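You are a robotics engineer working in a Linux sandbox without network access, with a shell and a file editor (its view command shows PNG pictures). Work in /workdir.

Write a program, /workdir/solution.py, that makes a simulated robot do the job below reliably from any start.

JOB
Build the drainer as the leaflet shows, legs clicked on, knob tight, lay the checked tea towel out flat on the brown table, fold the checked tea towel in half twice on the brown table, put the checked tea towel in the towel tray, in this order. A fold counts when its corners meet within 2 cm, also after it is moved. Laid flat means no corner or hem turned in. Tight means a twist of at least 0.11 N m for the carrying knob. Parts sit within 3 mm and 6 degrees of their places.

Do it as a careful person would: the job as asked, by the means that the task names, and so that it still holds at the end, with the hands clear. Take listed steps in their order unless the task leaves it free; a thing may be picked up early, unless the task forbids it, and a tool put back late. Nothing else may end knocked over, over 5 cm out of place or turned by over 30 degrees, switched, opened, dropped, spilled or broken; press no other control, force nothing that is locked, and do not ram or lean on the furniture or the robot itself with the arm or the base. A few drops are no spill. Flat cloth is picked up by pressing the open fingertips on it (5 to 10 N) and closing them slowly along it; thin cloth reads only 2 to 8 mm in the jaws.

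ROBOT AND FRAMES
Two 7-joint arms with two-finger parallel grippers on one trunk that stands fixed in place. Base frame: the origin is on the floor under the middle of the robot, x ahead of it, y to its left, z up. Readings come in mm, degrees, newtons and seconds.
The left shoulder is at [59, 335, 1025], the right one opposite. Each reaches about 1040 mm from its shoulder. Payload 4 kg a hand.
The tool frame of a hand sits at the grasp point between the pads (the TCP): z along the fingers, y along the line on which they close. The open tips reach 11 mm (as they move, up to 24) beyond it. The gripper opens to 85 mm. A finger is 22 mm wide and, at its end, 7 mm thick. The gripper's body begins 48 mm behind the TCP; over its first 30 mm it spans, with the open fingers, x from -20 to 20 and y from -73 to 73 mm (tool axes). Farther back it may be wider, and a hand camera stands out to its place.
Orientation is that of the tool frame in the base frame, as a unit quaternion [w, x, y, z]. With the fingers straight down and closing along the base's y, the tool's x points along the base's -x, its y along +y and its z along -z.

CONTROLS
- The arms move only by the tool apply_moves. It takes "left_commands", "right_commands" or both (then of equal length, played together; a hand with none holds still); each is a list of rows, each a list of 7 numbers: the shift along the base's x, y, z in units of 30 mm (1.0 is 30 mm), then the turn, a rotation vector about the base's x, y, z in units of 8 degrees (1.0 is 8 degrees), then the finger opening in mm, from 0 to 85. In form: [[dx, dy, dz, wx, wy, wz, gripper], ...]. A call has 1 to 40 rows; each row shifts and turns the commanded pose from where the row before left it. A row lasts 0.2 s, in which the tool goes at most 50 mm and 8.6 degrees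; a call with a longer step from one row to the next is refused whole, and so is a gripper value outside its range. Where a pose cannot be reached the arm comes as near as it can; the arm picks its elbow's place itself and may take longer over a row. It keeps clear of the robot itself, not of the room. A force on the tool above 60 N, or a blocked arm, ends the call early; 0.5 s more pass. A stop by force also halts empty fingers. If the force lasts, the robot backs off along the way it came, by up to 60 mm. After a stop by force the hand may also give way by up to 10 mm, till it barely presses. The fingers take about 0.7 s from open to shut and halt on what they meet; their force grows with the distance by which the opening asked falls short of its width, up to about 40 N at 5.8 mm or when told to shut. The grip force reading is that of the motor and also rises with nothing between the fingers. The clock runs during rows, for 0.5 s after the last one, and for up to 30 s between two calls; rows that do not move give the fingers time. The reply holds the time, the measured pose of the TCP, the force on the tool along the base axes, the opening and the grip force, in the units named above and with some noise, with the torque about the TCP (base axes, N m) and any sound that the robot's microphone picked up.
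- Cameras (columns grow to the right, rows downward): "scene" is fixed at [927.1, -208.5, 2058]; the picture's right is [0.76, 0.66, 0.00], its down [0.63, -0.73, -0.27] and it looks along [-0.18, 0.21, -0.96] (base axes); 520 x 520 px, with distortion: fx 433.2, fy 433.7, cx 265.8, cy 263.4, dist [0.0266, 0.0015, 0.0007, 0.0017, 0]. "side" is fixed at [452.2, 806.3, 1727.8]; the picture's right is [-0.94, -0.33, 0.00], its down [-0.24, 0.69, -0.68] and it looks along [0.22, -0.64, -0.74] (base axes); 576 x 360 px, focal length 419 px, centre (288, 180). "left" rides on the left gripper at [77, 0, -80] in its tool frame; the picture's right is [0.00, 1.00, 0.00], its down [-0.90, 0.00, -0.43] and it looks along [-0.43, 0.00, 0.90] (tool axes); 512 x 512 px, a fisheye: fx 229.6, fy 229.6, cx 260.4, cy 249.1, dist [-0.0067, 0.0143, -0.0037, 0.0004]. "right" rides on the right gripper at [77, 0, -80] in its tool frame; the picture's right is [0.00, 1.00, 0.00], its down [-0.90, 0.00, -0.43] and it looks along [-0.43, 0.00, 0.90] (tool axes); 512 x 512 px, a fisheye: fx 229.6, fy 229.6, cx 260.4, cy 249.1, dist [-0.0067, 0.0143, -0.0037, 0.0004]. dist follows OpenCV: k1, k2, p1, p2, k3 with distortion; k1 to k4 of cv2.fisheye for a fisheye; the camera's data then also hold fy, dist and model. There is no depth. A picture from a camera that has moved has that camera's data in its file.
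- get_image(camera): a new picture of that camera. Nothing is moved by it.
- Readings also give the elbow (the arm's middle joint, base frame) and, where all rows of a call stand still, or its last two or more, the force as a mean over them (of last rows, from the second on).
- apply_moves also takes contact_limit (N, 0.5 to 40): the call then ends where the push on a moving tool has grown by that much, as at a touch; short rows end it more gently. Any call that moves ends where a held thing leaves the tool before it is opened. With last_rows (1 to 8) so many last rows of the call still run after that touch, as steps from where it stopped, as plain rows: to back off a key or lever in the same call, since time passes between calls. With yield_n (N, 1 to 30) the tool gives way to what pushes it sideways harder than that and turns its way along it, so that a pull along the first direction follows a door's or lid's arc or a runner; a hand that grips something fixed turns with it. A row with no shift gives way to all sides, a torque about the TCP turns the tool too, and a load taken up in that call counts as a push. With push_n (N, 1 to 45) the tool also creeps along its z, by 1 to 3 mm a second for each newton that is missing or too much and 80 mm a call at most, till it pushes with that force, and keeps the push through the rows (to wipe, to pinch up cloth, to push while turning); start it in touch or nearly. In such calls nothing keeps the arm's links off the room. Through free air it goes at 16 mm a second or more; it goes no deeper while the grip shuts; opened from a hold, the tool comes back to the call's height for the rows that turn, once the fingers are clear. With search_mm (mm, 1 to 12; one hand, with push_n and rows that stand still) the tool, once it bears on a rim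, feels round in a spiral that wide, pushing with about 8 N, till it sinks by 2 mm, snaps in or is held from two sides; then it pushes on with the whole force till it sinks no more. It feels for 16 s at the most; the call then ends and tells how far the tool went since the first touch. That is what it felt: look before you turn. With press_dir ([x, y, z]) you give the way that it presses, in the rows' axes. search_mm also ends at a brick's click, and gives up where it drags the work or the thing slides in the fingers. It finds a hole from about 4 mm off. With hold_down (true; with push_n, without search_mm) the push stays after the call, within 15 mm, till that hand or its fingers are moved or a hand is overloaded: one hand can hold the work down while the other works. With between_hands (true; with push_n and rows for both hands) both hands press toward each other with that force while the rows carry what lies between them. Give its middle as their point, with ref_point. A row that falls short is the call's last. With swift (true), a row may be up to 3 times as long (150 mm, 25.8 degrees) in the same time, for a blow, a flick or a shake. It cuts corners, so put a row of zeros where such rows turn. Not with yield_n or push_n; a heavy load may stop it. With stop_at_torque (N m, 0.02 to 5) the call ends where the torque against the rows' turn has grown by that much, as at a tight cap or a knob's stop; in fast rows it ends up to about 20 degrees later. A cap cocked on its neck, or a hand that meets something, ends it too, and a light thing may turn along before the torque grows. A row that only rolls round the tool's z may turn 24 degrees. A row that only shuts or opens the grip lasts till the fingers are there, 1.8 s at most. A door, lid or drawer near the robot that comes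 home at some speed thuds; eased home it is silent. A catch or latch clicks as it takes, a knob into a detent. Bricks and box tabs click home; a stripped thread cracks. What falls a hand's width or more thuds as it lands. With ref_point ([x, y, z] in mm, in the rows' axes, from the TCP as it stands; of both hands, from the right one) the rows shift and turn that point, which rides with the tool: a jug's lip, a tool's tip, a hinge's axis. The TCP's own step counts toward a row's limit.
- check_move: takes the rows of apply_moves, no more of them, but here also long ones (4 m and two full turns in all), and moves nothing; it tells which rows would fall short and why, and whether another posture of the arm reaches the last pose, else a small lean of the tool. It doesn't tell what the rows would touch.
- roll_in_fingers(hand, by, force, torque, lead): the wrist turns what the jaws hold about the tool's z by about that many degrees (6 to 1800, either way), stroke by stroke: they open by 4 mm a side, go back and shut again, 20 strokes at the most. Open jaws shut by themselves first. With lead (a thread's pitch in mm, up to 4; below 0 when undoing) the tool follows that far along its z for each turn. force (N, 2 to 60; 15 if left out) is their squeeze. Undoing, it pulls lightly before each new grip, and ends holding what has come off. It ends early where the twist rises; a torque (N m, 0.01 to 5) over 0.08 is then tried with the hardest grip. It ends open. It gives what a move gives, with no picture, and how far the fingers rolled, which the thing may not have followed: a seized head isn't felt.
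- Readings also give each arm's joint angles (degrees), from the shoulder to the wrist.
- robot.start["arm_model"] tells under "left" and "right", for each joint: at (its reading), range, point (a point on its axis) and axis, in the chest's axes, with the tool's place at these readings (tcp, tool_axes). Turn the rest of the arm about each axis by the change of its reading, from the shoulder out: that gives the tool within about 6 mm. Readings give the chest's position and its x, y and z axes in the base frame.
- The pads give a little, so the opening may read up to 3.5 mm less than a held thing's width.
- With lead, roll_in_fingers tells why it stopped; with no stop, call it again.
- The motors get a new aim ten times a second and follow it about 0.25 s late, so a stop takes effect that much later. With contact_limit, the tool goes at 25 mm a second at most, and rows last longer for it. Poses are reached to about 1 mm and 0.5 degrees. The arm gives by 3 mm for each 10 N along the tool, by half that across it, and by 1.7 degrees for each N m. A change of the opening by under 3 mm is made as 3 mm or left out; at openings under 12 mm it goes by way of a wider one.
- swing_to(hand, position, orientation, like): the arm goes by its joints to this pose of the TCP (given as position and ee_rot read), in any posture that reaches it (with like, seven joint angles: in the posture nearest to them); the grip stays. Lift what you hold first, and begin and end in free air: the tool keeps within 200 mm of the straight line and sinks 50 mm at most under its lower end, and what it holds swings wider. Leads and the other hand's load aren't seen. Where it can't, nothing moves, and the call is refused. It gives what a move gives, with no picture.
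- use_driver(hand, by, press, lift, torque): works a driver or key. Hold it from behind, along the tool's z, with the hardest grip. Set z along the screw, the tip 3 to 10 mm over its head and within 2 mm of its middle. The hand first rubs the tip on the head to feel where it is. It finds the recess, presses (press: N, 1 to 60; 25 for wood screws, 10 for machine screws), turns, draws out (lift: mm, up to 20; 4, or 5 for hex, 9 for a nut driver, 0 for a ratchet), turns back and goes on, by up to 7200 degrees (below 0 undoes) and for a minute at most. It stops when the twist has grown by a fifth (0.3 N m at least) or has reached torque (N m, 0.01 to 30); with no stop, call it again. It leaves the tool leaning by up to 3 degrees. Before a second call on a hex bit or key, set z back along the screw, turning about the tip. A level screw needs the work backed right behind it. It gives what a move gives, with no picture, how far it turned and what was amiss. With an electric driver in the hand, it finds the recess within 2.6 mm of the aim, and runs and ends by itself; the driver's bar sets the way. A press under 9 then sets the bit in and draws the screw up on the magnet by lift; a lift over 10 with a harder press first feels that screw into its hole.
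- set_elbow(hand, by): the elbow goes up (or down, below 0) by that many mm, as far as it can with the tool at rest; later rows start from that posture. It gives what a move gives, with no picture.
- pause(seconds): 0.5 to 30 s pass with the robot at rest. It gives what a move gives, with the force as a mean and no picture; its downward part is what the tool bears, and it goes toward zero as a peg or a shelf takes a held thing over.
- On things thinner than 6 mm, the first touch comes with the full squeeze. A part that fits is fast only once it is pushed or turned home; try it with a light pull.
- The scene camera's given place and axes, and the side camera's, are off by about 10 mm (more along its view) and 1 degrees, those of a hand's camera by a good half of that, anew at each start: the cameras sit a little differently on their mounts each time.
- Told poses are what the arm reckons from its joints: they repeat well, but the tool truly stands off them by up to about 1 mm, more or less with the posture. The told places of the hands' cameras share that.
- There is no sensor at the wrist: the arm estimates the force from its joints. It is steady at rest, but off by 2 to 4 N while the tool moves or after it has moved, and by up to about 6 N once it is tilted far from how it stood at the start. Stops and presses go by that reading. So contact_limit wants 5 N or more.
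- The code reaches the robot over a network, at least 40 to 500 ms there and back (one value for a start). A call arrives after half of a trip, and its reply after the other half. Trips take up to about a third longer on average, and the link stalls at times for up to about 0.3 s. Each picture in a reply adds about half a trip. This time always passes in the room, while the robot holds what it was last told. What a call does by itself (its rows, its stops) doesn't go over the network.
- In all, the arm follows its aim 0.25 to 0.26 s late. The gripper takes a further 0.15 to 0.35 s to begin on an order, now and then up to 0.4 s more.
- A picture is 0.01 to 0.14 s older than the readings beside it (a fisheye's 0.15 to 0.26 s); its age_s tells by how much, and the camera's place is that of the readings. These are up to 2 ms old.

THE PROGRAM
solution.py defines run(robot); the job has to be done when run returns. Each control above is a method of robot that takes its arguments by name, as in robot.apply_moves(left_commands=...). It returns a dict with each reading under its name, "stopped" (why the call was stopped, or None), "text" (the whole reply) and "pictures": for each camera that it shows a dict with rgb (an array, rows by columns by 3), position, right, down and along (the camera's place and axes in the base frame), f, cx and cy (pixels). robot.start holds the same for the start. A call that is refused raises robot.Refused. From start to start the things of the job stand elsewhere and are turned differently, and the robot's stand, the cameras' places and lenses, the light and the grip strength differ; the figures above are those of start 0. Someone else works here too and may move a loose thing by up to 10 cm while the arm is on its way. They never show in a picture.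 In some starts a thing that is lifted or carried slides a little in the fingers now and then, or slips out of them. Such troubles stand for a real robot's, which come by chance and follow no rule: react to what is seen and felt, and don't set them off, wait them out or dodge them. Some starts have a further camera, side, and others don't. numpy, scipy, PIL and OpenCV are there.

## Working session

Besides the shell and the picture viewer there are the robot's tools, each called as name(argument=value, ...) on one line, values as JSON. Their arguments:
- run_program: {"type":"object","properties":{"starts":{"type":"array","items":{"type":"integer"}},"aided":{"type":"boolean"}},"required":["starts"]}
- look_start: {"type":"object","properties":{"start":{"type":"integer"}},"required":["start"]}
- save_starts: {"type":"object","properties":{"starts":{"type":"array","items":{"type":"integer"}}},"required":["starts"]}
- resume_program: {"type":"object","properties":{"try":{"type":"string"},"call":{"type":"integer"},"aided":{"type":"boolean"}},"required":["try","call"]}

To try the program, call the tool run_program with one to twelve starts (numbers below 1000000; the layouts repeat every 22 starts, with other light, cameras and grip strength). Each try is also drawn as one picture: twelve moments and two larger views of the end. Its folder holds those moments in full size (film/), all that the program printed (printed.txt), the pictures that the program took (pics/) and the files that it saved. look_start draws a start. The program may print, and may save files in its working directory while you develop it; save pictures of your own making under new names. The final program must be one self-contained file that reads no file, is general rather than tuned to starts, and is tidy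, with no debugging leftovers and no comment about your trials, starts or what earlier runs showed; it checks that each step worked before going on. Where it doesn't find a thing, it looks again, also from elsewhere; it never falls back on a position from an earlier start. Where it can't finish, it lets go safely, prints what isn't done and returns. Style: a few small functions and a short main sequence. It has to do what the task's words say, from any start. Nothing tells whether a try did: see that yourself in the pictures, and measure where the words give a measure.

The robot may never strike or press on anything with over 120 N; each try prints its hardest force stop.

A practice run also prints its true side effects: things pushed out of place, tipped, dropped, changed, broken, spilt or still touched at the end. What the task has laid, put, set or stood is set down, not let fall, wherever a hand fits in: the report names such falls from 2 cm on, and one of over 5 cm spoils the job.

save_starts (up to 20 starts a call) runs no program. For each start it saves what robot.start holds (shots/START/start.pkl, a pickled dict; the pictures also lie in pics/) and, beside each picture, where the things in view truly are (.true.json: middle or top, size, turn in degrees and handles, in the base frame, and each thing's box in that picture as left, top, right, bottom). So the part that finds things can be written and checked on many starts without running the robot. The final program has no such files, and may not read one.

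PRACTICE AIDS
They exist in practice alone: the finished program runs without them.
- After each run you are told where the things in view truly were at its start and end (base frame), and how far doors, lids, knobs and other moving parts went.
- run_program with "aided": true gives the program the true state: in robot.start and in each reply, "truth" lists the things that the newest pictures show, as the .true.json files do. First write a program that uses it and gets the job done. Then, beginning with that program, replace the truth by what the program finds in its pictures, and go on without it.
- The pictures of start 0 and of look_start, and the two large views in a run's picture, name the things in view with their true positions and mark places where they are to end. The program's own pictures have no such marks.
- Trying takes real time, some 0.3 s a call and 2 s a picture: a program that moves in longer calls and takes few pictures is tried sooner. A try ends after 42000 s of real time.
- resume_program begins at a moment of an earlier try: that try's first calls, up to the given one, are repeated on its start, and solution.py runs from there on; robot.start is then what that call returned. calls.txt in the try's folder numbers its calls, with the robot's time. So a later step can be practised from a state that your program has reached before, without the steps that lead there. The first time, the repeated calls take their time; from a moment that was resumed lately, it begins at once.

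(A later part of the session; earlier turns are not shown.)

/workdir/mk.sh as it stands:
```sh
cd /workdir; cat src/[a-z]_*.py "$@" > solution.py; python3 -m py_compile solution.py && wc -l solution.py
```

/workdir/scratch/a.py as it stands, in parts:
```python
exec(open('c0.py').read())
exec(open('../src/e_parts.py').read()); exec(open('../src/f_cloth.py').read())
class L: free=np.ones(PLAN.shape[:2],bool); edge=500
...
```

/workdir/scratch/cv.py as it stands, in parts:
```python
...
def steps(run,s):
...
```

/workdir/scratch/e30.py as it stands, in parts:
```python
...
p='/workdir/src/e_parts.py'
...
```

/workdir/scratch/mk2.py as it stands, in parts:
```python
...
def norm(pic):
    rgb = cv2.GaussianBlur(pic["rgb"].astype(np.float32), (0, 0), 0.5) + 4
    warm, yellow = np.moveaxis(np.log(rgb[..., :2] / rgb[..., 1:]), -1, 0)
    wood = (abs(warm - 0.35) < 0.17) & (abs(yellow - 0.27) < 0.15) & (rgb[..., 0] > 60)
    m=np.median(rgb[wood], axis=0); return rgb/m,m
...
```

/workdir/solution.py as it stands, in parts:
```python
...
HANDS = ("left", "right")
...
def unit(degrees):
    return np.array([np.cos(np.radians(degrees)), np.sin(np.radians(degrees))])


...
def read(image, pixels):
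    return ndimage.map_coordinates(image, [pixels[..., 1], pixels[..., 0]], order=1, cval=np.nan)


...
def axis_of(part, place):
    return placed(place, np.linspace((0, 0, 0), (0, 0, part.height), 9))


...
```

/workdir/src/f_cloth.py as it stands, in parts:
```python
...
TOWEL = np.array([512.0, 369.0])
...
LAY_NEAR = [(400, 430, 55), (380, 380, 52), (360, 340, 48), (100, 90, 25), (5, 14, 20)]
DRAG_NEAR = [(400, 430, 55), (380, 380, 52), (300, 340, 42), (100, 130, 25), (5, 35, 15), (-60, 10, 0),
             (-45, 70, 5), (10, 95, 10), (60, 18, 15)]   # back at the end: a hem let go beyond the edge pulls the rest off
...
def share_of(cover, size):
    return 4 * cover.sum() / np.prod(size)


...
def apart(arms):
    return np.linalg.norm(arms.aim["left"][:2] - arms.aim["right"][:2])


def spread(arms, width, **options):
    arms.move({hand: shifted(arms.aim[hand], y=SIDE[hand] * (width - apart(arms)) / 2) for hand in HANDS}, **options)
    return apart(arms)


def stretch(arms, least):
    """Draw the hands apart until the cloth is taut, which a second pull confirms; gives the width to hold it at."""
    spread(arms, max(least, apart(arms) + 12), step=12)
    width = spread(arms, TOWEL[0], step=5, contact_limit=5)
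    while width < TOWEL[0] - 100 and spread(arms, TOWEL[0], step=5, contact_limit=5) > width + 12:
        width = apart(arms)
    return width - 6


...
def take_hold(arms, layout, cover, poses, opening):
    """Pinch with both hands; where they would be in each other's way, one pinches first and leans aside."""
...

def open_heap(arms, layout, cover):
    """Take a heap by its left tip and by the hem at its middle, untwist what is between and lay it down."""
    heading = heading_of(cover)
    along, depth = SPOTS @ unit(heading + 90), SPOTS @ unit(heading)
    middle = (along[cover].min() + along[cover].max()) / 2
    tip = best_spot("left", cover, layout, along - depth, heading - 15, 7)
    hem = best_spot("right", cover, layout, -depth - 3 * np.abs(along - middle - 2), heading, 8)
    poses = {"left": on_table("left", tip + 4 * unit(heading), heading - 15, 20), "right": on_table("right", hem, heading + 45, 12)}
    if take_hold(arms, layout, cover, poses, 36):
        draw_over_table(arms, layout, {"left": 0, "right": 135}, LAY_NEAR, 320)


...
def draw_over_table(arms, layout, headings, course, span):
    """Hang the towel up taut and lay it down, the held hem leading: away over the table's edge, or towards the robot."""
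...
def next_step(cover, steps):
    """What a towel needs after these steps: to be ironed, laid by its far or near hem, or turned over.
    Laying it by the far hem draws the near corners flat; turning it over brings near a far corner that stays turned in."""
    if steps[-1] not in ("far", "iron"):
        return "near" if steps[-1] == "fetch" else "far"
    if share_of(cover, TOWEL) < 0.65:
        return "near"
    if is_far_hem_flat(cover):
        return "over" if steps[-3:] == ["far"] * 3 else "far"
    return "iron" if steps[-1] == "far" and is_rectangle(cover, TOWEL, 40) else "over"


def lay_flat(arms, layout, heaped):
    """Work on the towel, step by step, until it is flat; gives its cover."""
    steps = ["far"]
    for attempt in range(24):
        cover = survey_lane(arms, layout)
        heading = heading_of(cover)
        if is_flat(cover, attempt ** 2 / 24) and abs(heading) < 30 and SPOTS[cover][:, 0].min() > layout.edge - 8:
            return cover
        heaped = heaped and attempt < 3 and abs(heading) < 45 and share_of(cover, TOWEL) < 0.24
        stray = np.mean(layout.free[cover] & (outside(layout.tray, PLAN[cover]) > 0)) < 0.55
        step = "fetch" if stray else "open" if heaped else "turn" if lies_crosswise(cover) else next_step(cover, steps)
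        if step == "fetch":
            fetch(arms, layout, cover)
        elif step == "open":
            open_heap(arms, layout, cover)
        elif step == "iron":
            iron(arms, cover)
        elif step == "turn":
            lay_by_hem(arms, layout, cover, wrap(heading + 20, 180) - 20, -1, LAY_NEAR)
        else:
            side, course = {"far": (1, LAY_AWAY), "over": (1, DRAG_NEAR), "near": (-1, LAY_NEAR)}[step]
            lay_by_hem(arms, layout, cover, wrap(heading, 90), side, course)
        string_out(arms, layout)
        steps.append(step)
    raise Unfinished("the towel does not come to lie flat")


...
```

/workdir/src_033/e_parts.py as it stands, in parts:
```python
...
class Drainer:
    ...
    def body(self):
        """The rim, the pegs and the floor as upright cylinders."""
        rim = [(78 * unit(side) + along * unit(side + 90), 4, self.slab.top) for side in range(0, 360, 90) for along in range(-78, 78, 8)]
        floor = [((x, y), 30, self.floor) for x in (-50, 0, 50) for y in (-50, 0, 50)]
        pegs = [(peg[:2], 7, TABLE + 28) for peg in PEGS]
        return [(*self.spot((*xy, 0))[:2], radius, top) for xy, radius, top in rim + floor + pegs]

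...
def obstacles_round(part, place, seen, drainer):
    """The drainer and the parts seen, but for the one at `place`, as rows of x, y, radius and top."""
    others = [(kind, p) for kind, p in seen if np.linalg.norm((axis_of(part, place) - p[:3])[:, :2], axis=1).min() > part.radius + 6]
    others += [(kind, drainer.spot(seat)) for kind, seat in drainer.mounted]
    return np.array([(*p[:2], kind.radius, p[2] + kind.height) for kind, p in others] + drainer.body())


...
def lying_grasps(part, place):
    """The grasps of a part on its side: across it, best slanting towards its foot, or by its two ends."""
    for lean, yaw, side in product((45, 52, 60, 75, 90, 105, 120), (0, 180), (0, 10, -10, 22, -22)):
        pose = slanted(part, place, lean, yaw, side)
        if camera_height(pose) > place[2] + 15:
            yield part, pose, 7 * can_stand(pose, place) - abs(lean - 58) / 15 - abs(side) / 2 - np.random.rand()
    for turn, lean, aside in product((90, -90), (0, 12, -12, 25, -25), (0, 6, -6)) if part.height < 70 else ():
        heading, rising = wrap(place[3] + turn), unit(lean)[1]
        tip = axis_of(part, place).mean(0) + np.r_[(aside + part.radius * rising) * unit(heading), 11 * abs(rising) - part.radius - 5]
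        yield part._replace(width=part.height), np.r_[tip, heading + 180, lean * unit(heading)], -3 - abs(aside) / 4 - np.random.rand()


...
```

View /workdir/v/m.png

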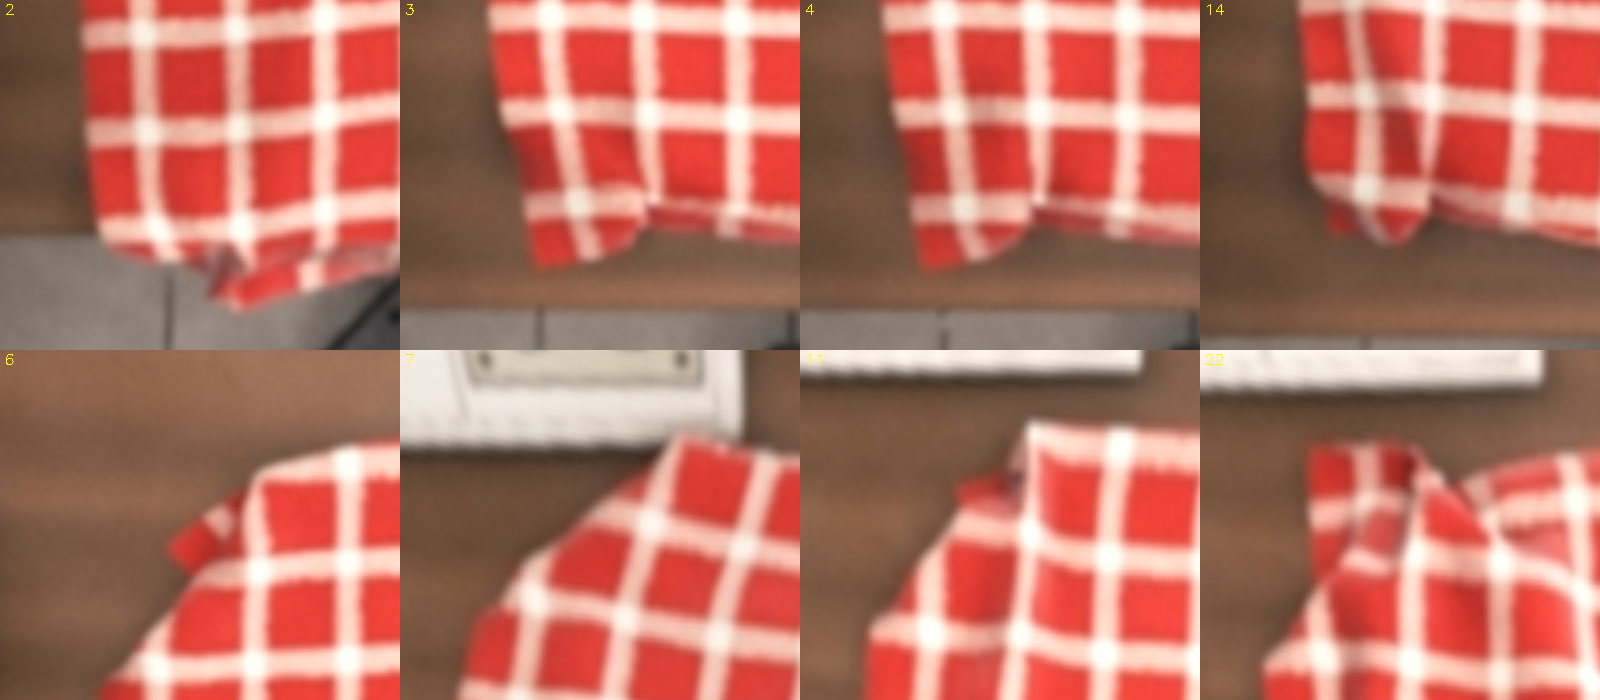

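```bash
cd /workdir; cp -r src src_034; python - <<'E'
def edit(p,pairs):
    s=open(p).read()
    for a,b in pairs:
        assert s.count(a)==1,a
        s=s.replace(a,b)
    open(p,'w').write(s)
edit('src/f_cloth.py',[
('''DRAG_NEAR = [''','''LAY_SHORT = [(400, 430, 55), (385, 380, 52), (370, 340, 48), (200, 100, 25), (115, 18, 20)]   # keeps a bundle off the edge
DRAG_NEAR = ['''),
('''    """Draw the hands apart until the cloth is taut, which a second pull confirms; gives the width to hold it at."""
    spread(arms, max(least, apart(arms) + 12), step=12)
    width = spread(arms, TOWEL[0], step=5, contact_limit=5)
''','''    """Draw the hands apart until the cloth is taut, which a second pull confirms; gives the width to hold it at.
    A hand that has only the very edge of the cloth left is spared the last of the pull."""
    spread(arms, max(least, apart(arms) + 12), step=12)
    if min(map(arms.width, HANDS)) < 0.8:
        return spread(arms, TOWEL[0] - 105, step=5, contact_limit=5) - 6
    width = spread(arms, TOWEL[0], step=5, contact_limit=5)
'''),
('''    """Take a heap by its left tip and by the hem at its middle, untwist what is between and lay it down."""''',
 '''    """Take a heap by its left tip and by the hem at its middle, untwist what is between and lay it down;
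    False if the hands get no hold."""'''),
('''    if take_hold(arms, layout, cover, poses, 36):
        draw_over_table(arms, layout, {"left": 0, "right": 135}, LAY_NEAR, 320)
''','''    held = take_hold(arms, layout, cover, poses, 36)
    if held:
        draw_over_table(arms, layout, {"left": 0, "right": 135}, LAY_NEAR, 320)
    return held
'''),
('''    Laying it by the far hem draws the near corners flat; turning it over brings near a far corner that stays turned in."""''',
 '''    Laying it by the far hem draws the near corners flat; turning it over brings near a far corner that stays turned in;
    laying it by the near hem pulls out a pleat in that hem."""'''),
('''return "over" if steps[-3:] == ["far"] * 3 else "far"''','''return "near" if steps[-3:] == ["far"] * 3 else "far"'''),
('''        if step == "fetch":
''','''        homeward = LAY_NEAR if share_of(cover, TOWEL) > 0.4 else LAY_SHORT
        if step == "fetch":
'''),
('''            open_heap(arms, layout, cover)
''','''            heaped = not open_heap(arms, layout, cover)
'''),
('''- 20, -1, LAY_NEAR)''','''- 20, -1, homeward)'''),
('''"near": (-1, LAY_NEAR)}''','''"near": (-1, homeward)}'''),
])
edit('src/e_parts.py',[
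('''        rim = [(78 * unit(side) + along * unit(side + 90), 4, self.slab.top) for side in range(0, 360, 90) for along in range(-78, 78, 8)]
''','''        rim = [(78 * unit(side) + along * unit(side + 90), 4, self.slab.top)
               for side in range(0, 360, 90) for along in range(-78, 78, 8)]
'''),
('''    others = [(kind, p) for kind, p in seen if np.linalg.norm((axis_of(part, place) - p[:3])[:, :2], axis=1).min() > part.radius + 6]
''','''    axis = axis_of(part, place)[:, :2]
    others = [(kind, p) for kind, p in seen if np.linalg.norm(axis - p[:2], axis=1).min() > part.radius + 6]
'''),
('''        tip = axis_of(part, place).mean(0) + np.r_[(aside + part.radius * rising) * unit(heading), 11 * abs(rising) - part.radius - 5]
        yield part._replace(width=part.height), np.r_[tip, heading + 180, lean * unit(heading)], -3 - abs(aside) / 4 - np.random.rand()
''','''        offset = np.r_[(aside + part.radius * rising) * unit(heading), 11 * abs(rising) - part.radius - 5]
        pose = np.r_[axis_of(part, place).mean(0) + offset, heading + 180, lean * unit(heading)]
        yield part._replace(width=part.height), pose, -3 - abs(aside) / 4 - np.random.rand()
'''),
])
E
sh mk.sh; python scratch/t14.py | cut -c1-120 | grep -v gather | tr '\n' ';'; echo; python scratch/t11.py | tail -2 | cut -c1-200; awk 'length>132' solution.py | wc -l
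awk '/> lay_of_the/{exit} {print}' runs/034_start2003/log.txt | sed 's/(left joints allow.*//; s/ q\[[^]]*\] e[-0-9]*//' | grep -n "find_stray" | head -3;  grep -B22 -m1 "> recover " runs/034_start2003/log.txt | sed 's/(left joints allow.*//; s/ q\[[^]]*\] e[-0-9]*//' | cut -c1-220
```

```text
1713 solution.py
pinch True;pinch True;open_heap True;string_out None;next_step far;pinch True;lay_by_hem None;string_out None;next_step over;pinch False;lay_by_hem None;string_out None;pinch True;lay_by_hem None;string_out None;next_step far;pinch True;lay_by_hem None;string_out None;next_step iron;#113 l [831,187,791] q[6,67,0,42,-15,52,39] e[447,293,1185] r [841,-219,791] q[3,67,5,44,-27,50,54] e[448,-313,1186] ;#114 l [831,187,769] q[6,69,0,43,-15,50,40] e[451,293,1174] r [841,-219,769] q[3,69,4,44,-27,48,55] e[452,-313,1174] ;#115 l [831,187,769] q[6,69,0,43,-15,50,40] e[451,293,1174] r [841,-219,769] q[3,69,4,44,-27,48,55] e[452,-313,1174] ;#116 l [859,216,758] q[3,75,1,30,-15,56,41] e[466,310,1130] r [871,-245,758] q[0,76,5,29,-27,56,53] e[468,-330,1124] ;#117 l [859,216,828] q[3,71,1,26,-15,64,39] e[457,310,1160] r [871,-245,828] q[0,71,6,27,-26,63,50] e[459,-329,1155] ;iron None;string_out None;next_step over;pinch True;lay_by_hem None;string_out None;next_step far;pinch True;lay_by_hem None;string_out None;pinch True;string_out None;fold_lengthwise None;turn_strip None;jut_out [475.0268092  -55.7081956    1.14579255];take_end (array([494.       , -55.7081956,   0.       ]), array([18.9731908 ,  0.        , -1.14579255]));lay_end True;fold_across True;jut_out [475.02712666 -53.70667951   1.14579424];take_end (array([494.        , -53.70667951,   0.        ]), array([18.97287334,  0.        , -1.14579424]));#196 l [797,-339,1043] q[25,78,-63,33,79,5,60] e[436,163,1113] r [794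,-508,1043] q[-39,66,-6,42,104,-82,6] e[353,-580,11;lay_end True;put_in_tray True;479.5999999999998 0;
put_on ['cup'] None [582 391 816 217   0   0]
[621. 420. 818.  -8.   0.   0.] 499.8000000000001 14.462425279
0
419:  > find_stray  cup  
   = standing 740.00 ((cup,[700.2,241.6]),(cup,[663.4,56.0]),(cup,[639.6,172.5]))
  < find_part ([700.2,241.6,740.0,0.0,0.0,0.0],<416>)
  = best_grasp (cup,[700.2,241.6,818.0,46.7,-0.0,-0.0])
  #264 595s l [699.5,241.3,891.7] w 67.5/0 F [-0.7,1.7,0.0]   
  #266 pic 63 left
  = fit cup [700.2,241.6,740.0,0.0,0.0,0.0] ([700.2,241.1,740.0,0.0,0.0,0.0],0.61) 0.91
  #267 597s l [700.6,241.6,842.6] w 67.5/0 F [-2.0,1.0,2.4]   
  #268 599s l [700.4,241.7,842.2] w 0.0/30 F [-1.7,1.4,1.0]   
  #269 601s l [700.4,241.7,842.2] w 68.0/0 F [-1.8,1.5,0.9]   
  #270 602s l [700.2,241.6,939.3] w 68.0/0 F [0.0,1.1,-0.7]   
 #271 603s l [700.5,241.5,938.9] w 68.0/0 F [0.1,0.7,0.2]   
 #272 604s l [700.4,241.5,968.8] w 68.0/0 F [-0.3,-0.1,-0.1]   
 #273 605s l [700.4,241.2,969.2] w 68.0/0 F [-0.3,1.6,1.6] {hand:left,by:300}  (left hand out of reach, approached as far as the arm can: row 1)
 > locate  left plate [621.6,393.0,818.0,-0.8,0.0,0.0] 935.00 -30.80 
  #274 608s l [556.2,431.9,958.2] w 68.0/0 F [-0.5,1.4,0.3]   
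  #276 pic 64 left
  = lying [621.9,392.5,818.0,-1.0,0.0,0.0]
  = fit plate [621.9,392.5,818.0,-1.0,0.0,0.0] ([621.6,392.8,818.0,-0.8,0.0,0.0],1.00) 
 < locate [621.6,392.8,818.0,-0.8,0.0,0.0]
 > take_seated  cup  (34,34,8) 
  #278 pic 65 left
 < take_seated False
 > recover  cup  
```

run_program(starts=[2012,2013,2014,2015,2016,2017,2018,2019,2020,2021,2022,2023], aided=false)

```text
start 2012: the program ran to its end; ended at 1250 s after 548 calls; force stops 0; side effects: none; picture: runs/035_start2012/film.png
truly, at the start (base frame, mm): drainer base middle [613.0, 371.0, 754.0], turned -85.0 degrees; hole plate middle [823.0, 326.0, 755.0], turned -82.0 degrees; cutlery cup middle [636.0, 225.0, 789.0], turned -68.0 degrees; cutlery cup middle [722.0, 146.0, 789.0], turned -64.0 degrees; cutlery cup middle [703.0, -31.0, 789.0], turned -88.0 degrees; cutlery cup middle [693.0, 50.0, 789.0], turned -116.0 degrees; marker ring middle [602.0, -139.0, 744.0], turned -71.0 degrees; drainer leg middle [535.0, 222.0, 773.0], turned -96.0 degrees; drainer leg middle [659.0, 122.0, 773.0], turned -119.0 degrees; drainer leg middle [572.0, 253.0, 773.0], turned -85.0 degrees; drainer leg middle [580.0, 90.0, 773.0], turned -78.0 degrees; carrying knob middle [613.0, -30.0, 773.0], turned -82.0 degrees; checked tea towel middle [820.0, -42.0, 759.0], its own corners [[788.0, -34.0, 741.0], [814.0, -189.0, 741.0], [760.0, 1.0, 767.0], [782.0, 147.0, 746.0]], 17% lying open; brown table top [810.0, -10.0, 740.0], turned -90.0 degrees; towel tray top [695.0, -420.0, 744.0], turned -90.0 degrees; towel tray middle [695.0, -420.0, 755.0], turned -90.0 degrees
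truly, at the end (base frame, mm): drainer base middle [613.0, 371.0, 754.0], turned -85.0 degrees; hole plate middle [614.0, 370.0, 828.0], turned -85.0 degrees; cutlery cup middle [644.0, 408.0, 797.0], turned -73.0 degrees; cutlery cup middle [650.0, 339.0, 797.0], turned -43.0 degrees; cutlery cup middle [583.0, 333.0, 797.0], turned -85.0 degrees; cutlery cup middle [578.0, 400.0, 797.0], turned -115.0 degrees; marker ring middle [613.0, 370.0, 823.0], turned -96.0 degrees; drainer leg middle [687.0, 309.0, 789.0], turned -76.0 degrees; drainer leg middle [539.0, 433.0, 789.0], turned -143.0 degrees; drainer leg middle [675.0, 445.0, 789.0], turned 150.0 degrees; drainer leg middle [551.0, 297.0, 789.0], turned -77.0 degrees; carrying knob middle [614.0, 370.0, 865.0], turned -81.0 degrees; checked tea towel middle [693.0, -426.0, 747.0], its own corners [[566.0, -509.0, 748.0], [565.0, -511.0, 746.0], [567.0, -514.0, 745.0], [571.0, -513.0, 753.0]], 26% lying open; brown table top [810.0, -10.0, 740.0], turned -90.0 degrees; towel tray top [693.0, -421.0, 744.0], turned -90.0 degrees; towel tray middle [693.0, -421.0, 755.0], turned -90.0 degrees

start 2013: the program ran to its end; ended at 1316 s after 632 calls; force stops 0; side effects: none; picture: runs/035_start2013/film.png
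truly, at the start (base frame, mm): drainer base middle [612.0, 368.0, 754.0], turned -81.0 degrees; hole plate middle [818.0, 341.0, 755.0], turned -84.0 degrees; cutlery cup middle [720.0, 170.0, 789.0], turned -75.0 degrees; cutlery cup middle [627.0, 128.0, 789.0], turned -72.0 degrees; cutlery cup middle [728.0, 85.0, 789.0], turned -84.0 degrees; cutlery cup middle [653.0, -91.0, 789.0], turned -52.0 degrees; marker ring middle [562.0, -62.0, 744.0], turned -89.0 degrees; drainer leg middle [618.0, 228.0, 773.0], turned -72.0 degrees; drainer leg middle [536.0, 220.0, 773.0], turned -54.0 degrees; drainer leg middle [592.0, 187.0, 773.0], turned -107.0 degrees; drainer leg middle [526.0, 143.0, 773.0], turned -92.0 degrees; carrying knob middle [558.0, 27.0, 773.0], turned -78.0 degrees; checked tea towel middle [820.0, -42.0, 759.0], its own corners [[788.0, -34.0, 741.0], [814.0, -189.0, 741.0], [760.0, 1.0, 767.0], [782.0, 147.0, 746.0]], 17% lying open; brown table top [810.0, -10.0, 740.0], turned -90.0 degrees; towel tray top [695.0, -420.0, 744.0], turned -90.0 degrees; towel tray middle [695.0, -420.0, 755.0], turned -90.0 degrees
truly, at the end (base frame, mm): drainer base middle [612.0, 368.0, 754.0], turned -81.0 degrees; hole plate middle [612.0, 368.0, 828.0], turned -81.0 degrees; cutlery cup middle [640.0, 407.0, 797.0], turned -65.0 degrees; cutlery cup middle [651.0, 340.0, 797.0], turned -43.0 degrees; cutlery cup middle [573.0, 396.0, 797.0], turned -85.0 degrees; cutlery cup middle [583.0, 329.0, 797.0], turned -53.0 degrees; marker ring middle [612.0, 368.0, 823.0], turned -51.0 degrees; drainer leg middle [669.0, 446.0, 789.0], turned -71.0 degrees; drainer leg middle [689.0, 311.0, 789.0], turned -29.0 degrees; drainer leg middle [534.0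, 425.0, 789.0], turned -102.0 degrees; drainer leg middle [555.0, 291.0, 789.0], turned -91.0 degrees; carrying knob middle [612.0, 368.0, 865.0], turned -75.0 degrees; checked tea towel middle [690.0, -417.0, 747.0], its own corners [[566.0, -501.0, 751.0], [564.0, -508.0, 747.0], [566.0, -512.0, 745.0], [575.0, -504.0, 763.0]], 27% lying open; brown table top [810.0, -10.0, 740.0], turned -90.0 degrees; towel tray top [692.0, -420.0, 744.0], turned -90.0 degrees; towel tray middle [692.0, -420.0, 755.0], turned -90.0 degrees

start 2014: the program ran to its end; ended at 1316 s after 619 calls; force stops 0; side effects: none; picture: runs/035_start2014/film.png
truly, at the start (base frame, mm): drainer base middle [621.0, 352.0, 754.0], turned -89.0 degrees; hole plate middle [807.0, 352.0, 755.0], turned -84.0 degrees; cutlery cup middle [720.0, 103.0, 789.0], turned -55.0 degrees; cutlery cup middle [658.0, 212.0, 789.0], turned -84.0 degrees; cutlery cup middle [717.0, -66.0, 789.0], turned -104.0 degrees; cutlery cup middle [625.0, 50.0, 789.0], turned -80.0 degrees; marker ring middle [630.0, -129.0, 744.0], turned -56.0 degrees; drainer leg middle [592.0, 149.0, 773.0], turned -93.0 degrees; drainer leg middle [532.0, 180.0, 773.0], turned -97.0 degrees; drainer leg middle [685.0, 6.0, 773.0], turned -93.0 degrees; drainer leg middle [570.0, 63.0, 773.0], turned -104.0 degrees; carrying knob middle [552.0, 20.0, 773.0], turned -97.0 degrees; checked tea towel middle [820.0, -42.0, 759.0], its own corners [[788.0, -34.0, 741.0], [814.0, -189.0, 741.0], [760.0, 1.0, 767.0], [782.0, 147.0, 746.0]], 17% lying open; brown table top [810.0, -10.0, 740.0], turned -90.0 degrees; towel tray top [695.0, -420.0, 744.0], turned -90.0 degrees; towel tray middle [695.0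, -420.0, 755.0], turned -90.0 degrees
truly, at the end (base frame, mm): drainer base middle [620.0, 352.0, 754.0], turned -89.0 degrees; hole plate middle [620.0, 352.0, 828.0], turned -89.0 degrees; cutlery cup middle [656.0, 318.0, 797.0], turned -36.0 degrees; cutlery cup middle [652.0, 386.0, 797.0], turned -82.0 degrees; cutlery cup middle [585.0, 318.0, 797.0], turned -100.0 degrees; cutlery cup middle [585.0, 384.0, 797.0], turned -83.0 degrees; marker ring middle [620.0, 352.0, 823.0], turned -64.0 degrees; drainer leg middle [689.0, 285.0, 789.0], turned -53.0 degrees; drainer leg middle [687.0, 421.0, 789.0], turned -99.0 degrees; drainer leg middle [553.0, 282.0, 789.0], turned -35.0 degrees; carrying knob middle [620.0, 352.0, 865.0], turned -121.0 degrees; checked tea towel middle [698.0, -417.0, 747.0], its own corners [[570.0, -501.0, 749.0], [572.0, -507.0, 747.0], [577.0, -511.0, 745.0], [578.0, -508.0, 750.0]], 26% lying open; brown table top [810.0, -10.0, 740.0], turned -90.0 degrees; towel tray top [695.0, -420.0, 744.0], turned -90.0 degrees; towel tray middle [695.0, -420.0, 755.0], turned -90.0 degrees; long divider middle [695.0, -706.0, 756.0], turned 0.0 degrees

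start 2015: the program ran to its end; ended at 1452 s after 663 calls; force stops 0; side effects: none; picture: runs/035_start2015/film.png
truly, at the start (base frame, mm): drainer base middle [627.0, 373.0, 754.0], turned -88.0 degrees; hole plate middle [812.0, 411.0, 755.0], turned -88.0 degrees; cutlery cup middle [665.0, 212.0, 789.0], turned -103.0 degrees; cutlery cup middle [706.0, 61.0, 789.0], turned -90.0 degrees; cutlery cup middle [641.0, 129.0, 789.0], turned -89.0 degrees; cutlery cup middle [641.0, -75.0, 789.0], turned -112.0 degrees; marker ring middle [627.0, -177.0, 744.0], turned -88.0 degrees; drainer leg middle [589.0, 203.0, 773.0], turned -67.0 degrees; drainer leg middle [535.0, 244.0, 773.0], turned -79.0 degrees; drainer leg middle [602.0, 256.0, 773.0], turned -75.0 degrees; drainer leg middle [681.0, -2.0, 773.0], turned -75.0 degrees; carrying knob middle [561.0, 27.0, 773.0], turned -101.0 degrees; checked tea towel middle [820.0, -42.0, 759.0], its own corners [[788.0, -34.0, 741.0], [814.0, -189.0, 741.0], [760.0, 1.0, 767.0], [782.0, 147.0, 746.0]], 17% lying open; brown table top [810.0, -10.0, 740.0], turned -90.0 degrees; towel tray top [695.0, -420.0, 744.0], turned -90.0 degrees
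truly, at the end (base frame, mm): drainer base middle [627.0, 372.0, 754.0], turned -88.0 degrees; hole plate middle [628.0, 372.0, 828.0], turned -88.0 degrees; cutlery cup middle [661.0, 407.0, 797.0], turned -99.0 degrees; cutlery cup middle [591.0, 405.0, 797.0], turned -85.0 degrees; cutlery cup middle [664.0, 340.0, 797.0], turned -67.0 degrees; cutlery cup middle [596.0, 336.0, 797.0], turned -72.0 degrees; marker ring middle [627.0, 372.0, 823.0], turned -170.0 degrees; drainer leg middle [557.0, 438.0, 789.0], turned -80.0 degrees; drainer leg middle [697.0, 307.0, 789.0], turned -65.0 degrees; drainer leg middle [693.0, 443.0, 789.0], turned -137.0 degrees; drainer leg middle [561.0, 302.0, 789.0], turned -56.0 degrees; carrying knob middle [628.0, 372.0, 865.0], turned -96.0 degrees; checked tea towel middle [695.0, -420.0, 747.0], its own corners [[576.0, -509.0, 756.0], [571.0, -514.0, 745.0], [573.0, -511.0, 748.0], [572.0, -507.0, 750.0]], 26% lying open; brown table top [810.0, -10.0, 740.0], turned -90.0 degrees; towel tray top [695.0, -420.0, 744.0], turned -90.0 degrees; towel tray middle [695.0, -420.0, 755.0], turned -90.0 degrees

start 2016: the program ran to its end; ended at 1378 s after 595 calls; force stops 0; side effects: none; picture: runs/035_start2016/film.png
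truly, at the start (base frame, mm): drainer base middle [608.0, 363.0, 754.0], turned -80.0 degrees; hole plate middle [816.0, 372.0, 755.0], turned -90.0 degrees; cutlery cup middle [722.0, 223.0, 789.0], turned -89.0 degrees; cutlery cup middle [707.0, 136.0, 789.0], turned -73.0 degrees; cutlery cup middle [687.0, 25.0, 789.0], turned -70.0 degrees; cutlery cup middle [683.0, -106.0, 789.0], turned -94.0 degrees; marker ring middle [617.0, -59.0, 744.0], turned -113.0 degrees; drainer leg middle [594.0, 210.0, 773.0], turned -68.0 degrees; drainer leg middle [540.0, 233.0, 773.0], turned -60.0 degrees; drainer leg middle [655.0, 239.0, 773.0], turned -88.0 degrees; drainer leg middle [579.0, 43.0, 773.0], turned -126.0 degrees; carrying knob middle [612.0, 95.0, 773.0], turned -74.0 degrees; checked tea towel middle [820.0, -42.0, 759.0], its own corners [[788.0, -34.0, 741.0], [814.0, -189.0, 741.0], [760.0, 1.0, 767.0], [782.0, 147.0, 746.0]], 17% lying open; brown table top [810.0, -10.0, 740.0], turned -90.0 degrees; towel tray top [695.0, -420.0, 744.0], turned -90.0 degrees; towel tray middle [695.0, -420.0, 755.0], turned -90.0 degrees
truly, at the end (base frame, mm): drainer base middle [608.0, 363.0, 754.0], turned -80.0 degrees; hole plate middle [608.0, 363.0, 828.0], turned -80.0 degrees; cutlery cup middle [635.0, 401.0, 797.0], turned -65.0 degrees; cutlery cup middle [649.0, 334.0, 797.0], turned -46.0 degrees; cutlery cup middle [568.0, 391.0, 797.0], turned -75.0 degrees; cutlery cup middle [579.0, 323.0, 797.0], turned -95.0 degrees; marker ring middle [608.0, 363.0, 823.0], turned -172.0 degrees; drainer leg middle [529.0, 418.0, 789.0], turned -66.0 degrees; drainer leg middle [686.0, 307.0, 789.0], turned -41.0 degrees; drainer leg middle [663.0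, 441.0, 789.0], turned -169.0 degrees; drainer leg middle [552.0, 284.0, 789.0], turned -129.0 degrees; carrying knob middle [608.0, 363.0, 865.0], turned -80.0 degrees; checked tea towel middle [688.0, -424.0, 747.0], its own corners [[561.0, -507.0, 748.0], [561.0, -511.0, 746.0], [563.0, -514.0, 745.0], [566.0, -511.0, 750.0]], 26% lying open; brown table top [810.0, -10.0, 740.0], turned -90.0 degrees; towel tray top [692.0, -419.0, 744.0], turned -90.0 degrees; towel tray middle [692.0, -419.0, 755.0], turned -90.0 degrees

start 2017: the program ran to its end; ended at 2614 s after 1227 calls; force stops 0; side effects: none; picture: runs/035_start2017/film.png
truly, at the start (base frame, mm): drainer base middle [622.0, 400.0, 754.0], turned -83.0 degrees; hole plate middle [812.0, 355.0, 755.0], turned -89.0 degrees; cutlery cup middle [753.0, 220.0, 789.0], turned -86.0 degrees; cutlery cup middle [673.0, 115.0, 789.0], turned -123.0 degrees; cutlery cup middle [675.0, 31.0, 789.0], turned -109.0 degrees; cutlery cup middle [716.0, -141.0, 789.0], turned -71.0 degrees; marker ring middle [565.0, -116.0, 744.0], turned -69.0 degrees; drainer leg middle [662.0, 246.0, 773.0], turned -60.0 degrees; drainer leg middle [607.0, 260.0, 773.0], turned -106.0 degrees; drainer leg middle [605.0, 80.0, 773.0], turned -72.0 degrees; drainer leg middle [615.0, -20.0, 773.0], turned -66.0 degrees; carrying knob middle [634.0, -72.0, 773.0], turned -110.0 degrees; checked tea towel middle [820.0, -42.0, 759.0], its own corners [[788.0, -34.0, 741.0], [814.0, -189.0, 741.0], [760.0, 1.0, 767.0], [782.0, 147.0, 746.0]], 17% lying open; brown table top [810.0, -10.0, 740.0], turned -90.0 degrees; towel tray top [695.0, -420.0, 744.0], turned -90.0 degrees; towel tray middle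 [695.0, -420.0, 755.0], turned -90.0 degrees
truly, at the end (base frame, mm): drainer base middle [622.0, 400.0, 754.0], turned -83.0 degrees; hole plate middle [622.0, 400.0, 828.0], turned -83.0 degrees; cutlery cup middle [651.0, 438.0, 797.0], turned -90.0 degrees; cutlery cup middle [659.0, 371.0, 797.0], turned -96.0 degrees; cutlery cup middle [584.0, 430.0, 797.0], turned -113.0 degrees; cutlery cup middle [592.0, 362.0, 797.0], turned -54.0 degrees; marker ring middle [622.0, 400.0, 823.0], turned -87.0 degrees; drainer leg middle [697.0, 341.0, 789.0], turned -46.0 degrees; drainer leg middle [682.0, 476.0, 789.0], turned -100.0 degrees; drainer leg middle [547.0, 460.0, 789.0], turned -178.0 degrees; drainer leg middle [562.0, 325.0, 789.0], turned -75.0 degrees; carrying knob middle [622.0, 400.0, 865.0], turned -107.0 degrees; checked tea towel middle [768.0, 1.0, 745.0], its own corners [[911.0, 262.0, 742.0], [585.0, -117.0, 741.0], [913.0, -260.0, 743.0], [575.0, 113.0, 741.0]], 55% lying open; brown table top [810.0, -10.0, 740.0], turned -90.0 degrees; towel tray top [695.0, -420.0, 744.0], turned -90.0 degrees; towel tray middle [695.0, -420.0, 755.0], turned -90.0 degrees
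Stopped, as the towel does not come to lie flat. Not done: lay the towel flat, fold it twice and put it in the tray.

start 2018: the program ran to its end; ended at 1261 s after 525 calls; force stops 0; side effects: none; picture: runs/035_start2018/film.png
truly, at the start (base frame, mm): drainer base middle [618.0, 418.0, 754.0], turned -100.0 degrees; hole plate middle [812.0, 379.0, 755.0], turned -93.0 degrees; cutlery cup middle [708.0, 165.0, 789.0], turned -66.0 degrees; cutlery cup middle [624.0, 180.0, 789.0], turned -95.0 degrees; cutlery cup middle [624.0, 37.0, 789.0], turned -106.0 degrees; cutlery cup middle [652.0, -111.0, 789.0], turned -68.0 degrees; marker ring middle [553.0, -57.0, 744.0], turned -89.0 degrees; drainer leg middle [594.0, 123.0, 773.0], turned -83.0 degrees; drainer leg middle [590.0, 245.0, 773.0], turned -76.0 degrees; drainer leg middle [523.0, 144.0, 773.0], turned -80.0 degrees; drainer leg middle [532.0, 74.0, 773.0], turned -98.0 degrees; carrying knob middle [558.0, 16.0, 773.0], turned -76.0 degrees; checked tea towel middle [820.0, -42.0, 759.0], its own corners [[788.0, -34.0, 741.0], [814.0, -189.0, 741.0], [760.0, 1.0, 767.0], [782.0, 147.0, 746.0]], 17% lying open; brown table top [810.0, -10.0, 740.0], turned -90.0 degrees; towel tray top [695.0, -420.0, 744.0], turned -90.0 degrees; towel tray middle [695.0, -420.0, 755.0], turned -90.0 degrees
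truly, at the end (base frame, mm): drainer base middle [619.0, 418.0, 754.0], turned -100.0 degrees; hole plate middle [619.0, 418.0, 828.0], turned -99.0 degrees; cutlery cup middle [647.0, 378.0, 797.0], turned -61.0 degrees; cutlery cup middle [658.0, 446.0, 797.0], turned -98.0 degrees; cutlery cup middle [591.0, 457.0, 797.0], turned -106.0 degrees; cutlery cup middle [580.0, 389.0, 797.0], turned -69.0 degrees; marker ring middle [619.0, 418.0, 823.0], turned -79.0 degrees; drainer leg middle [563.0, 496.0, 789.0], turned -41.0 degrees; drainer leg middle [697.0, 473.0, 789.0], turned -129.0 degrees; drainer leg middle [674.0, 339.0, 789.0], turned -66.0 degrees; drainer leg middle [540.0, 362.0, 789.0], turned -92.0 degrees; carrying knob middle [619.0, 418.0, 865.0], turned -111.0 degrees; checked tea towel middle [697.0, -416.0, 747.0], its own corners [[571.0, -503.0, 747.0], [574.0, -507.0, 747.0], [575.0, -510.0, 745.0], [577.0, -507.0, 750.0]], 26% lying open; brown table top [810.0, -10.0, 740.0], turned -90.0 degrees; towel tray top [695.0, -420.0, 744.0], turned -90.0 degrees; towel tray middle [695.0, -420.0, 755.0], turned -90.0 degrees

start 2019: the program ran to its end; ended at 1061 s after 507 calls; force stops 0; side effects: none; picture: runs/035_start2019/film.png
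truly, at the start (base frame, mm): drainer base middle [616.0, 348.0, 754.0], turned -99.0 degrees; hole plate middle [813.0, 370.0, 755.0], turned -88.0 degrees; cutlery cup middle [681.0, 200.0, 789.0], turned -96.0 degrees; cutlery cup middle [615.0, 127.0, 789.0], turned -84.0 degrees; cutlery cup middle [682.0, 32.0, 789.0], turned -79.0 degrees; cutlery cup middle [714.0, -74.0, 789.0], turned -123.0 degrees; marker ring middle [563.0, 63.0, 744.0], turned -90.0 degrees; drainer leg middle [597.0, 193.0, 773.0], turned -89.0 degrees; drainer leg middle [560.0, 169.0, 773.0], turned -78.0 degrees; drainer leg middle [546.0, 133.0, 773.0], turned -98.0 degrees; drainer leg middle [682.0, 94.0, 773.0], turned -118.0 degrees; carrying knob middle [566.0, 7.0, 773.0], turned -108.0 degrees; checked tea towel middle [820.0, -42.0, 759.0], its own corners [[788.0, -34.0, 741.0], [814.0, -189.0, 741.0], [760.0, 1.0, 767.0], [782.0, 147.0, 746.0]], 17% lying open; brown table top [810.0, -10.0, 740.0], turned -90.0 degrees; towel tray top [695.0, -420.0, 744.0], turned -90.0 degrees; towel tray middle [695.0, -420.0, 755.0], turned -90.0 degrees
truly, at the end (base frame, mm): drainer base middle [616.0, 348.0, 754.0], turned -99.0 degrees; hole plate middle [616.0, 348.0, 828.0], turned -99.0 degrees; cutlery cup middle [654.0, 376.0, 797.0], turned -93.0 degrees; cutlery cup middle [645.0, 308.0, 797.0], turned -72.0 degrees; cutlery cup middle [588.0, 385.0, 797.0], turned -83.0 degrees; cutlery cup middle [576.0, 319.0, 797.0], turned -125.0 degrees; marker ring middle [616.0, 348.0, 823.0], turned -57.0 degrees; drainer leg middle [694.0, 405.0, 789.0], turned 164.0 degrees; drainer leg middle [673.0, 270.0, 789.0], turned -61.0 degrees; drainer leg middle [560.0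, 426.0, 789.0], turned -113.0 degrees; drainer leg middle [538.0, 292.0, 789.0], turned 162.0 degrees; carrying knob middle [616.0, 348.0, 865.0], turned -102.0 degrees; checked tea towel middle [692.0, -420.0, 747.0], its own corners [[566.0, -505.0, 749.0], [566.0, -509.0, 747.0], [567.0, -513.0, 745.0], [573.0, -508.0, 749.0]], 26% lying open; brown table top [810.0, -10.0, 740.0], turned -90.0 degrees; towel tray top [693.0, -419.0, 744.0], turned -90.0 degrees; towel tray middle [693.0, -419.0, 755.0], turned -90.0 degrees

start 2020: the program ran to its end; ended at 1366 s after 623 calls; force stops 0; side effects: none; picture: runs/035_start2020/film.png
truly, at the start (base frame, mm): drainer base middle [614.0, 362.0, 754.0], turned -96.0 degrees; hole plate middle [810.0, 387.0, 755.0], turned -88.0 degrees; cutlery cup middle [711.0, 114.0, 789.0], turned -94.0 degrees; cutlery cup middle [609.0, 108.0, 789.0], turned -87.0 degrees; cutlery cup middle [622.0, 37.0, 789.0], turned -87.0 degrees; cutlery cup middle [714.0, -56.0, 789.0], turned -65.0 degrees; marker ring middle [623.0, -82.0, 744.0], turned -111.0 degrees; drainer leg middle [615.0, 206.0, 773.0], turned -115.0 degrees; drainer leg middle [533.0, 189.0, 773.0], turned -129.0 degrees; drainer leg middle [613.0, 167.0, 773.0], turned -99.0 degrees; drainer leg middle [684.0, 54.0, 773.0], turned -73.0 degrees; carrying knob middle [553.0, 23.0, 773.0], turned -90.0 degrees; checked tea towel middle [820.0, -42.0, 759.0], its own corners [[788.0, -34.0, 741.0], [814.0, -189.0, 741.0], [760.0, 1.0, 767.0], [782.0, 147.0, 746.0]], 17% lying open; brown table top [810.0, -10.0, 740.0], turned -90.0 degrees; towel tray top [695.0, -420.0, 744.0], turned -90.0 degrees; towel tray middle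 [695.0, -420.0, 755.0], turned -90.0 degrees
truly, at the end (base frame, mm): drainer base middle [613.0, 362.0, 754.0], turned -96.0 degrees; hole plate middle [614.0, 362.0, 828.0], turned -96.0 degrees; cutlery cup middle [651.0, 392.0, 797.0], turned -96.0 degrees; cutlery cup middle [645.0, 324.0, 797.0], turned -66.0 degrees; cutlery cup middle [583.0, 400.0, 797.0], turned -88.0 degrees; cutlery cup middle [577.0, 330.0, 797.0], turned -63.0 degrees; marker ring middle [614.0, 362.0, 823.0], turned -119.0 degrees; drainer leg middle [688.0, 423.0, 789.0], turned -128.0 degrees; drainer leg middle [674.0, 288.0, 789.0], turned -117.0 degrees; drainer leg middle [553.0, 437.0, 789.0], turned -67.0 degrees; drainer leg middle [539.0, 302.0, 789.0], turned -18.0 degrees; carrying knob middle [614.0, 362.0, 865.0], turned -142.0 degrees; checked tea towel middle [694.0, -416.0, 747.0], its own corners [[568.0, -501.0, 748.0], [571.0, -508.0, 747.0], [570.0, -511.0, 745.0], [573.0, -506.0, 750.0]], 27% lying open; brown table top [810.0, -10.0, 740.0], turned -90.0 degrees; towel tray top [694.0, -420.0, 744.0], turned -90.0 degrees; towel tray middle [694.0, -420.0, 755.0], turned -90.0 degrees

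start 2021: the program ran to its end; ended at 1189 s after 552 calls; force stops 0; side effects: none; picture: runs/035_start2021/film.png
truly, at the start (base frame, mm): drainer base middle [614.0, 406.0, 754.0], turned -84.0 degrees; hole plate middle [817.0, 376.0, 755.0], turned -84.0 degrees; cutlery cup middle [711.0, 206.0, 789.0], turned -69.0 degrees; cutlery cup middle [636.0, 123.0, 789.0], turned -75.0 degrees; cutlery cup middle [713.0, 98.0, 789.0], turned -90.0 degrees; cutlery cup middle [653.0, -121.0, 789.0], turned -111.0 degrees; marker ring middle [596.0, -49.0, 744.0], turned -72.0 degrees; drainer leg middle [593.0, 234.0, 773.0], turned -121.0 degrees; drainer leg middle [530.0, 199.0, 773.0], turned -105.0 degrees; drainer leg middle [565.0, 168.0, 773.0], turned -104.0 degrees; drainer leg middle [681.0, -3.0, 773.0], turned -67.0 degrees; carrying knob middle [599.0, 10.0, 773.0], turned -84.0 degrees; checked tea towel middle [820.0, -42.0, 759.0], its own corners [[788.0, -34.0, 741.0], [814.0, -189.0, 741.0], [760.0, 1.0, 767.0], [782.0, 147.0, 746.0]], 17% lying open; brown table top [810.0, -10.0, 740.0], turned -90.0 degrees; towel tray top [695.0, -420.0, 744.0], turned -90.0 degrees; towel tray middle [695.0, -420.0, 755.0], turned -90.0 degrees
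truly, at the end (base frame, mm): drainer base middle [614.0, 406.0, 754.0], turned -84.0 degrees; hole plate middle [614.0, 406.0, 828.0], turned -84.0 degrees; cutlery cup middle [645.0, 443.0, 797.0], turned -72.0 degrees; cutlery cup middle [651.0, 374.0, 797.0], turned -50.0 degrees; cutlery cup middle [576.0, 435.0, 797.0], turned -85.0 degrees; cutlery cup middle [583.0, 368.0, 797.0], turned -108.0 degrees; marker ring middle [614.0, 406.0, 823.0], turned -10.0 degrees; drainer leg middle [675.0, 480.0, 789.0], turned -123.0 degrees; drainer leg middle [689.0, 345.0, 789.0], turned -83.0 degrees; drainer leg middle [540.0, 467.0, 789.0], turned -101.0 degrees; drainer leg middle [553.0, 332.0, 789.0], turned -100.0 degrees; carrying knob middle [614.0, 406.0, 865.0], turned -84.0 degrees; checked tea towel middle [695.0, -421.0, 747.0], its own corners [[573.0, -510.0, 748.0], [573.0, -514.0, 747.0], [572.0, -516.0, 745.0], [574.0, -511.0, 755.0]], 26% lying open; brown table top [810.0, -10.0, 740.0], turned -90.0 degrees; towel tray top [693.0, -420.0, 744.0], turned -90.0 degrees; towel tray middle [693.0, -420.0, 755.0], turned -90.0 degrees

start 2022: the program ran to its end; ended at 1557 s after 658 calls; force stops 0; side effects: none; picture: runs/035_start2022/film.png
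truly, at the start (base frame, mm): drainer base middle [614.0, 421.0, 754.0], turned -99.0 degrees; hole plate middle [818.0, 348.0, 755.0], turned -89.0 degrees; cutlery cup middle [723.0, 211.0, 789.0], turned -71.0 degrees; cutlery cup middle [662.0, 120.0, 789.0], turned -81.0 degrees; cutlery cup middle [706.0, -39.0, 789.0], turned -99.0 degrees; cutlery cup middle [678.0, 44.0, 789.0], turned -92.0 degrees; marker ring middle [633.0, -123.0, 744.0], turned -87.0 degrees; drainer leg middle [632.0, 192.0, 773.0], turned -120.0 degrees; drainer leg middle [627.0, 274.0, 773.0], turned -62.0 degrees; drainer leg middle [589.0, 228.0, 773.0], turned -81.0 degrees; drainer leg middle [602.0, 147.0, 773.0], turned -100.0 degrees; carrying knob middle [615.0, -35.0, 773.0], turned -97.0 degrees; checked tea towel middle [820.0, -42.0, 759.0], its own corners [[788.0, -34.0, 741.0], [814.0, -189.0, 741.0], [760.0, 1.0, 767.0], [782.0, 147.0, 746.0]], 17% lying open; brown table top [810.0, -10.0, 740.0], turned -90.0 degrees; towel tray top [695.0, -420.0, 744.0], turned -90.0 degrees; towel tray middle [695.0, -420.0, 755.0], turned -90.0 degrees
truly, at the end (base frame, mm): drainer base middle [614.0, 420.0, 754.0], turned -99.0 degrees; hole plate middle [614.0, 421.0, 828.0], turned -99.0 degrees; cutlery cup middle [653.0, 449.0, 797.0], turned -70.0 degrees; cutlery cup middle [643.0, 382.0, 797.0], turned -70.0 degrees; cutlery cup middle [576.0, 393.0, 797.0], turned -99.0 degrees; cutlery cup middle [586.0, 460.0, 797.0], turned -96.0 degrees; marker ring middle [614.0, 421.0, 823.0], turned 24.0 degrees; drainer leg middle [557.0, 498.0, 789.0], turned -135.0 degrees; drainer leg middle [692.0, 477.0, 789.0], turned -65.0 degrees; drainer leg middle [670.0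, 343.0, 789.0], turned -85.0 degrees; drainer leg middle [536.0, 364.0, 789.0], turned -65.0 degrees; carrying knob middle [614.0, 421.0, 865.0], turned -150.0 degrees; checked tea towel middle [689.0, -424.0, 747.0], its own corners [[561.0, -505.0, 748.0], [559.0, -511.0, 747.0], [560.0, -512.0, 745.0], [568.0, -509.0, 752.0]], 26% lying open; brown table top [810.0, -10.0, 740.0], turned -90.0 degrees; towel tray top [694.0, -419.0, 744.0], turned -90.0 degrees; towel tray middle [694.0, -419.0, 755.0], turned -90.0 degrees

start 2023: the program ran to its end; ended at 1293 s after 543 calls; force stops 0; side effects: none; picture: runs/035_start2023/film.png
truly, at the start (base frame, mm): drainer base middle [614.0, 411.0, 754.0], turned -75.0 degrees; hole plate middle [811.0, 269.0, 755.0], turned -91.0 degrees; cutlery cup middle [655.0, 260.0, 789.0], turned -101.0 degrees; cutlery cup middle [705.0, 33.0, 789.0], turned -97.0 degrees; cutlery cup middle [671.0, 124.0, 789.0], turned -90.0 degrees; cutlery cup middle [620.0, 52.0, 789.0], turned -99.0 degrees; marker ring middle [580.0, -81.0, 744.0], turned -88.0 degrees; drainer leg middle [566.0, 243.0, 773.0], turned -120.0 degrees; drainer leg middle [549.0, 164.0, 773.0], turned -54.0 degrees; drainer leg middle [546.0, 15.0, 773.0], turned -93.0 degrees; drainer leg middle [668.0, -34.0, 773.0], turned -96.0 degrees; carrying knob middle [639.0, -95.0, 773.0], turned -59.0 degrees; checked tea towel middle [820.0, -42.0, 759.0], its own corners [[788.0, -34.0, 741.0], [814.0, -189.0, 741.0], [760.0, 1.0, 767.0], [782.0, 147.0, 746.0]], 17% lying open; brown table top [810.0, -10.0, 740.0], turned -90.0 degrees; towel tray top [695.0, -420.0, 744.0], turned -90.0 degrees; towel tray middle [695.0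, -420.0, 755.0], turned -90.0 degrees
truly, at the end (base frame, mm): drainer base middle [613.0, 411.0, 754.0], turned -75.0 degrees; hole plate middle [614.0, 411.0, 828.0], turned -75.0 degrees; cutlery cup middle [638.0, 453.0, 797.0], turned -99.0 degrees; cutlery cup middle [589.0, 369.0, 797.0], turned -96.0 degrees; cutlery cup middle [656.0, 387.0, 797.0], turned -56.0 degrees; cutlery cup middle [572.0, 434.0, 797.0], turned -98.0 degrees; marker ring middle [614.0, 411.0, 823.0], turned -90.0 degrees; drainer leg middle [662.0, 494.0, 789.0], turned -113.0 degrees; drainer leg middle [696.0, 362.0, 789.0], turned -20.0 degrees; drainer leg middle [531.0, 460.0, 789.0], turned -106.0 degrees; drainer leg middle [565.0, 328.0, 789.0], turned -97.0 degrees; carrying knob middle [614.0, 411.0, 865.0], turned -60.0 degrees; checked tea towel middle [696.0, -414.0, 747.0], its own corners [[570.0, -506.0, 749.0], [575.0, -511.0, 746.0], [573.0, -510.0, 745.0], [584.0, -512.0, 750.0]], 26% lying open; brown table top [810.0, -10.0, 740.0], turned -90.0 degrees; towel tray top [694.0, -419.0, 744.0], turned -90.0 degrees; towel tray middle [694.0, -419.0, 755.0], turned -90.0 degrees
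```

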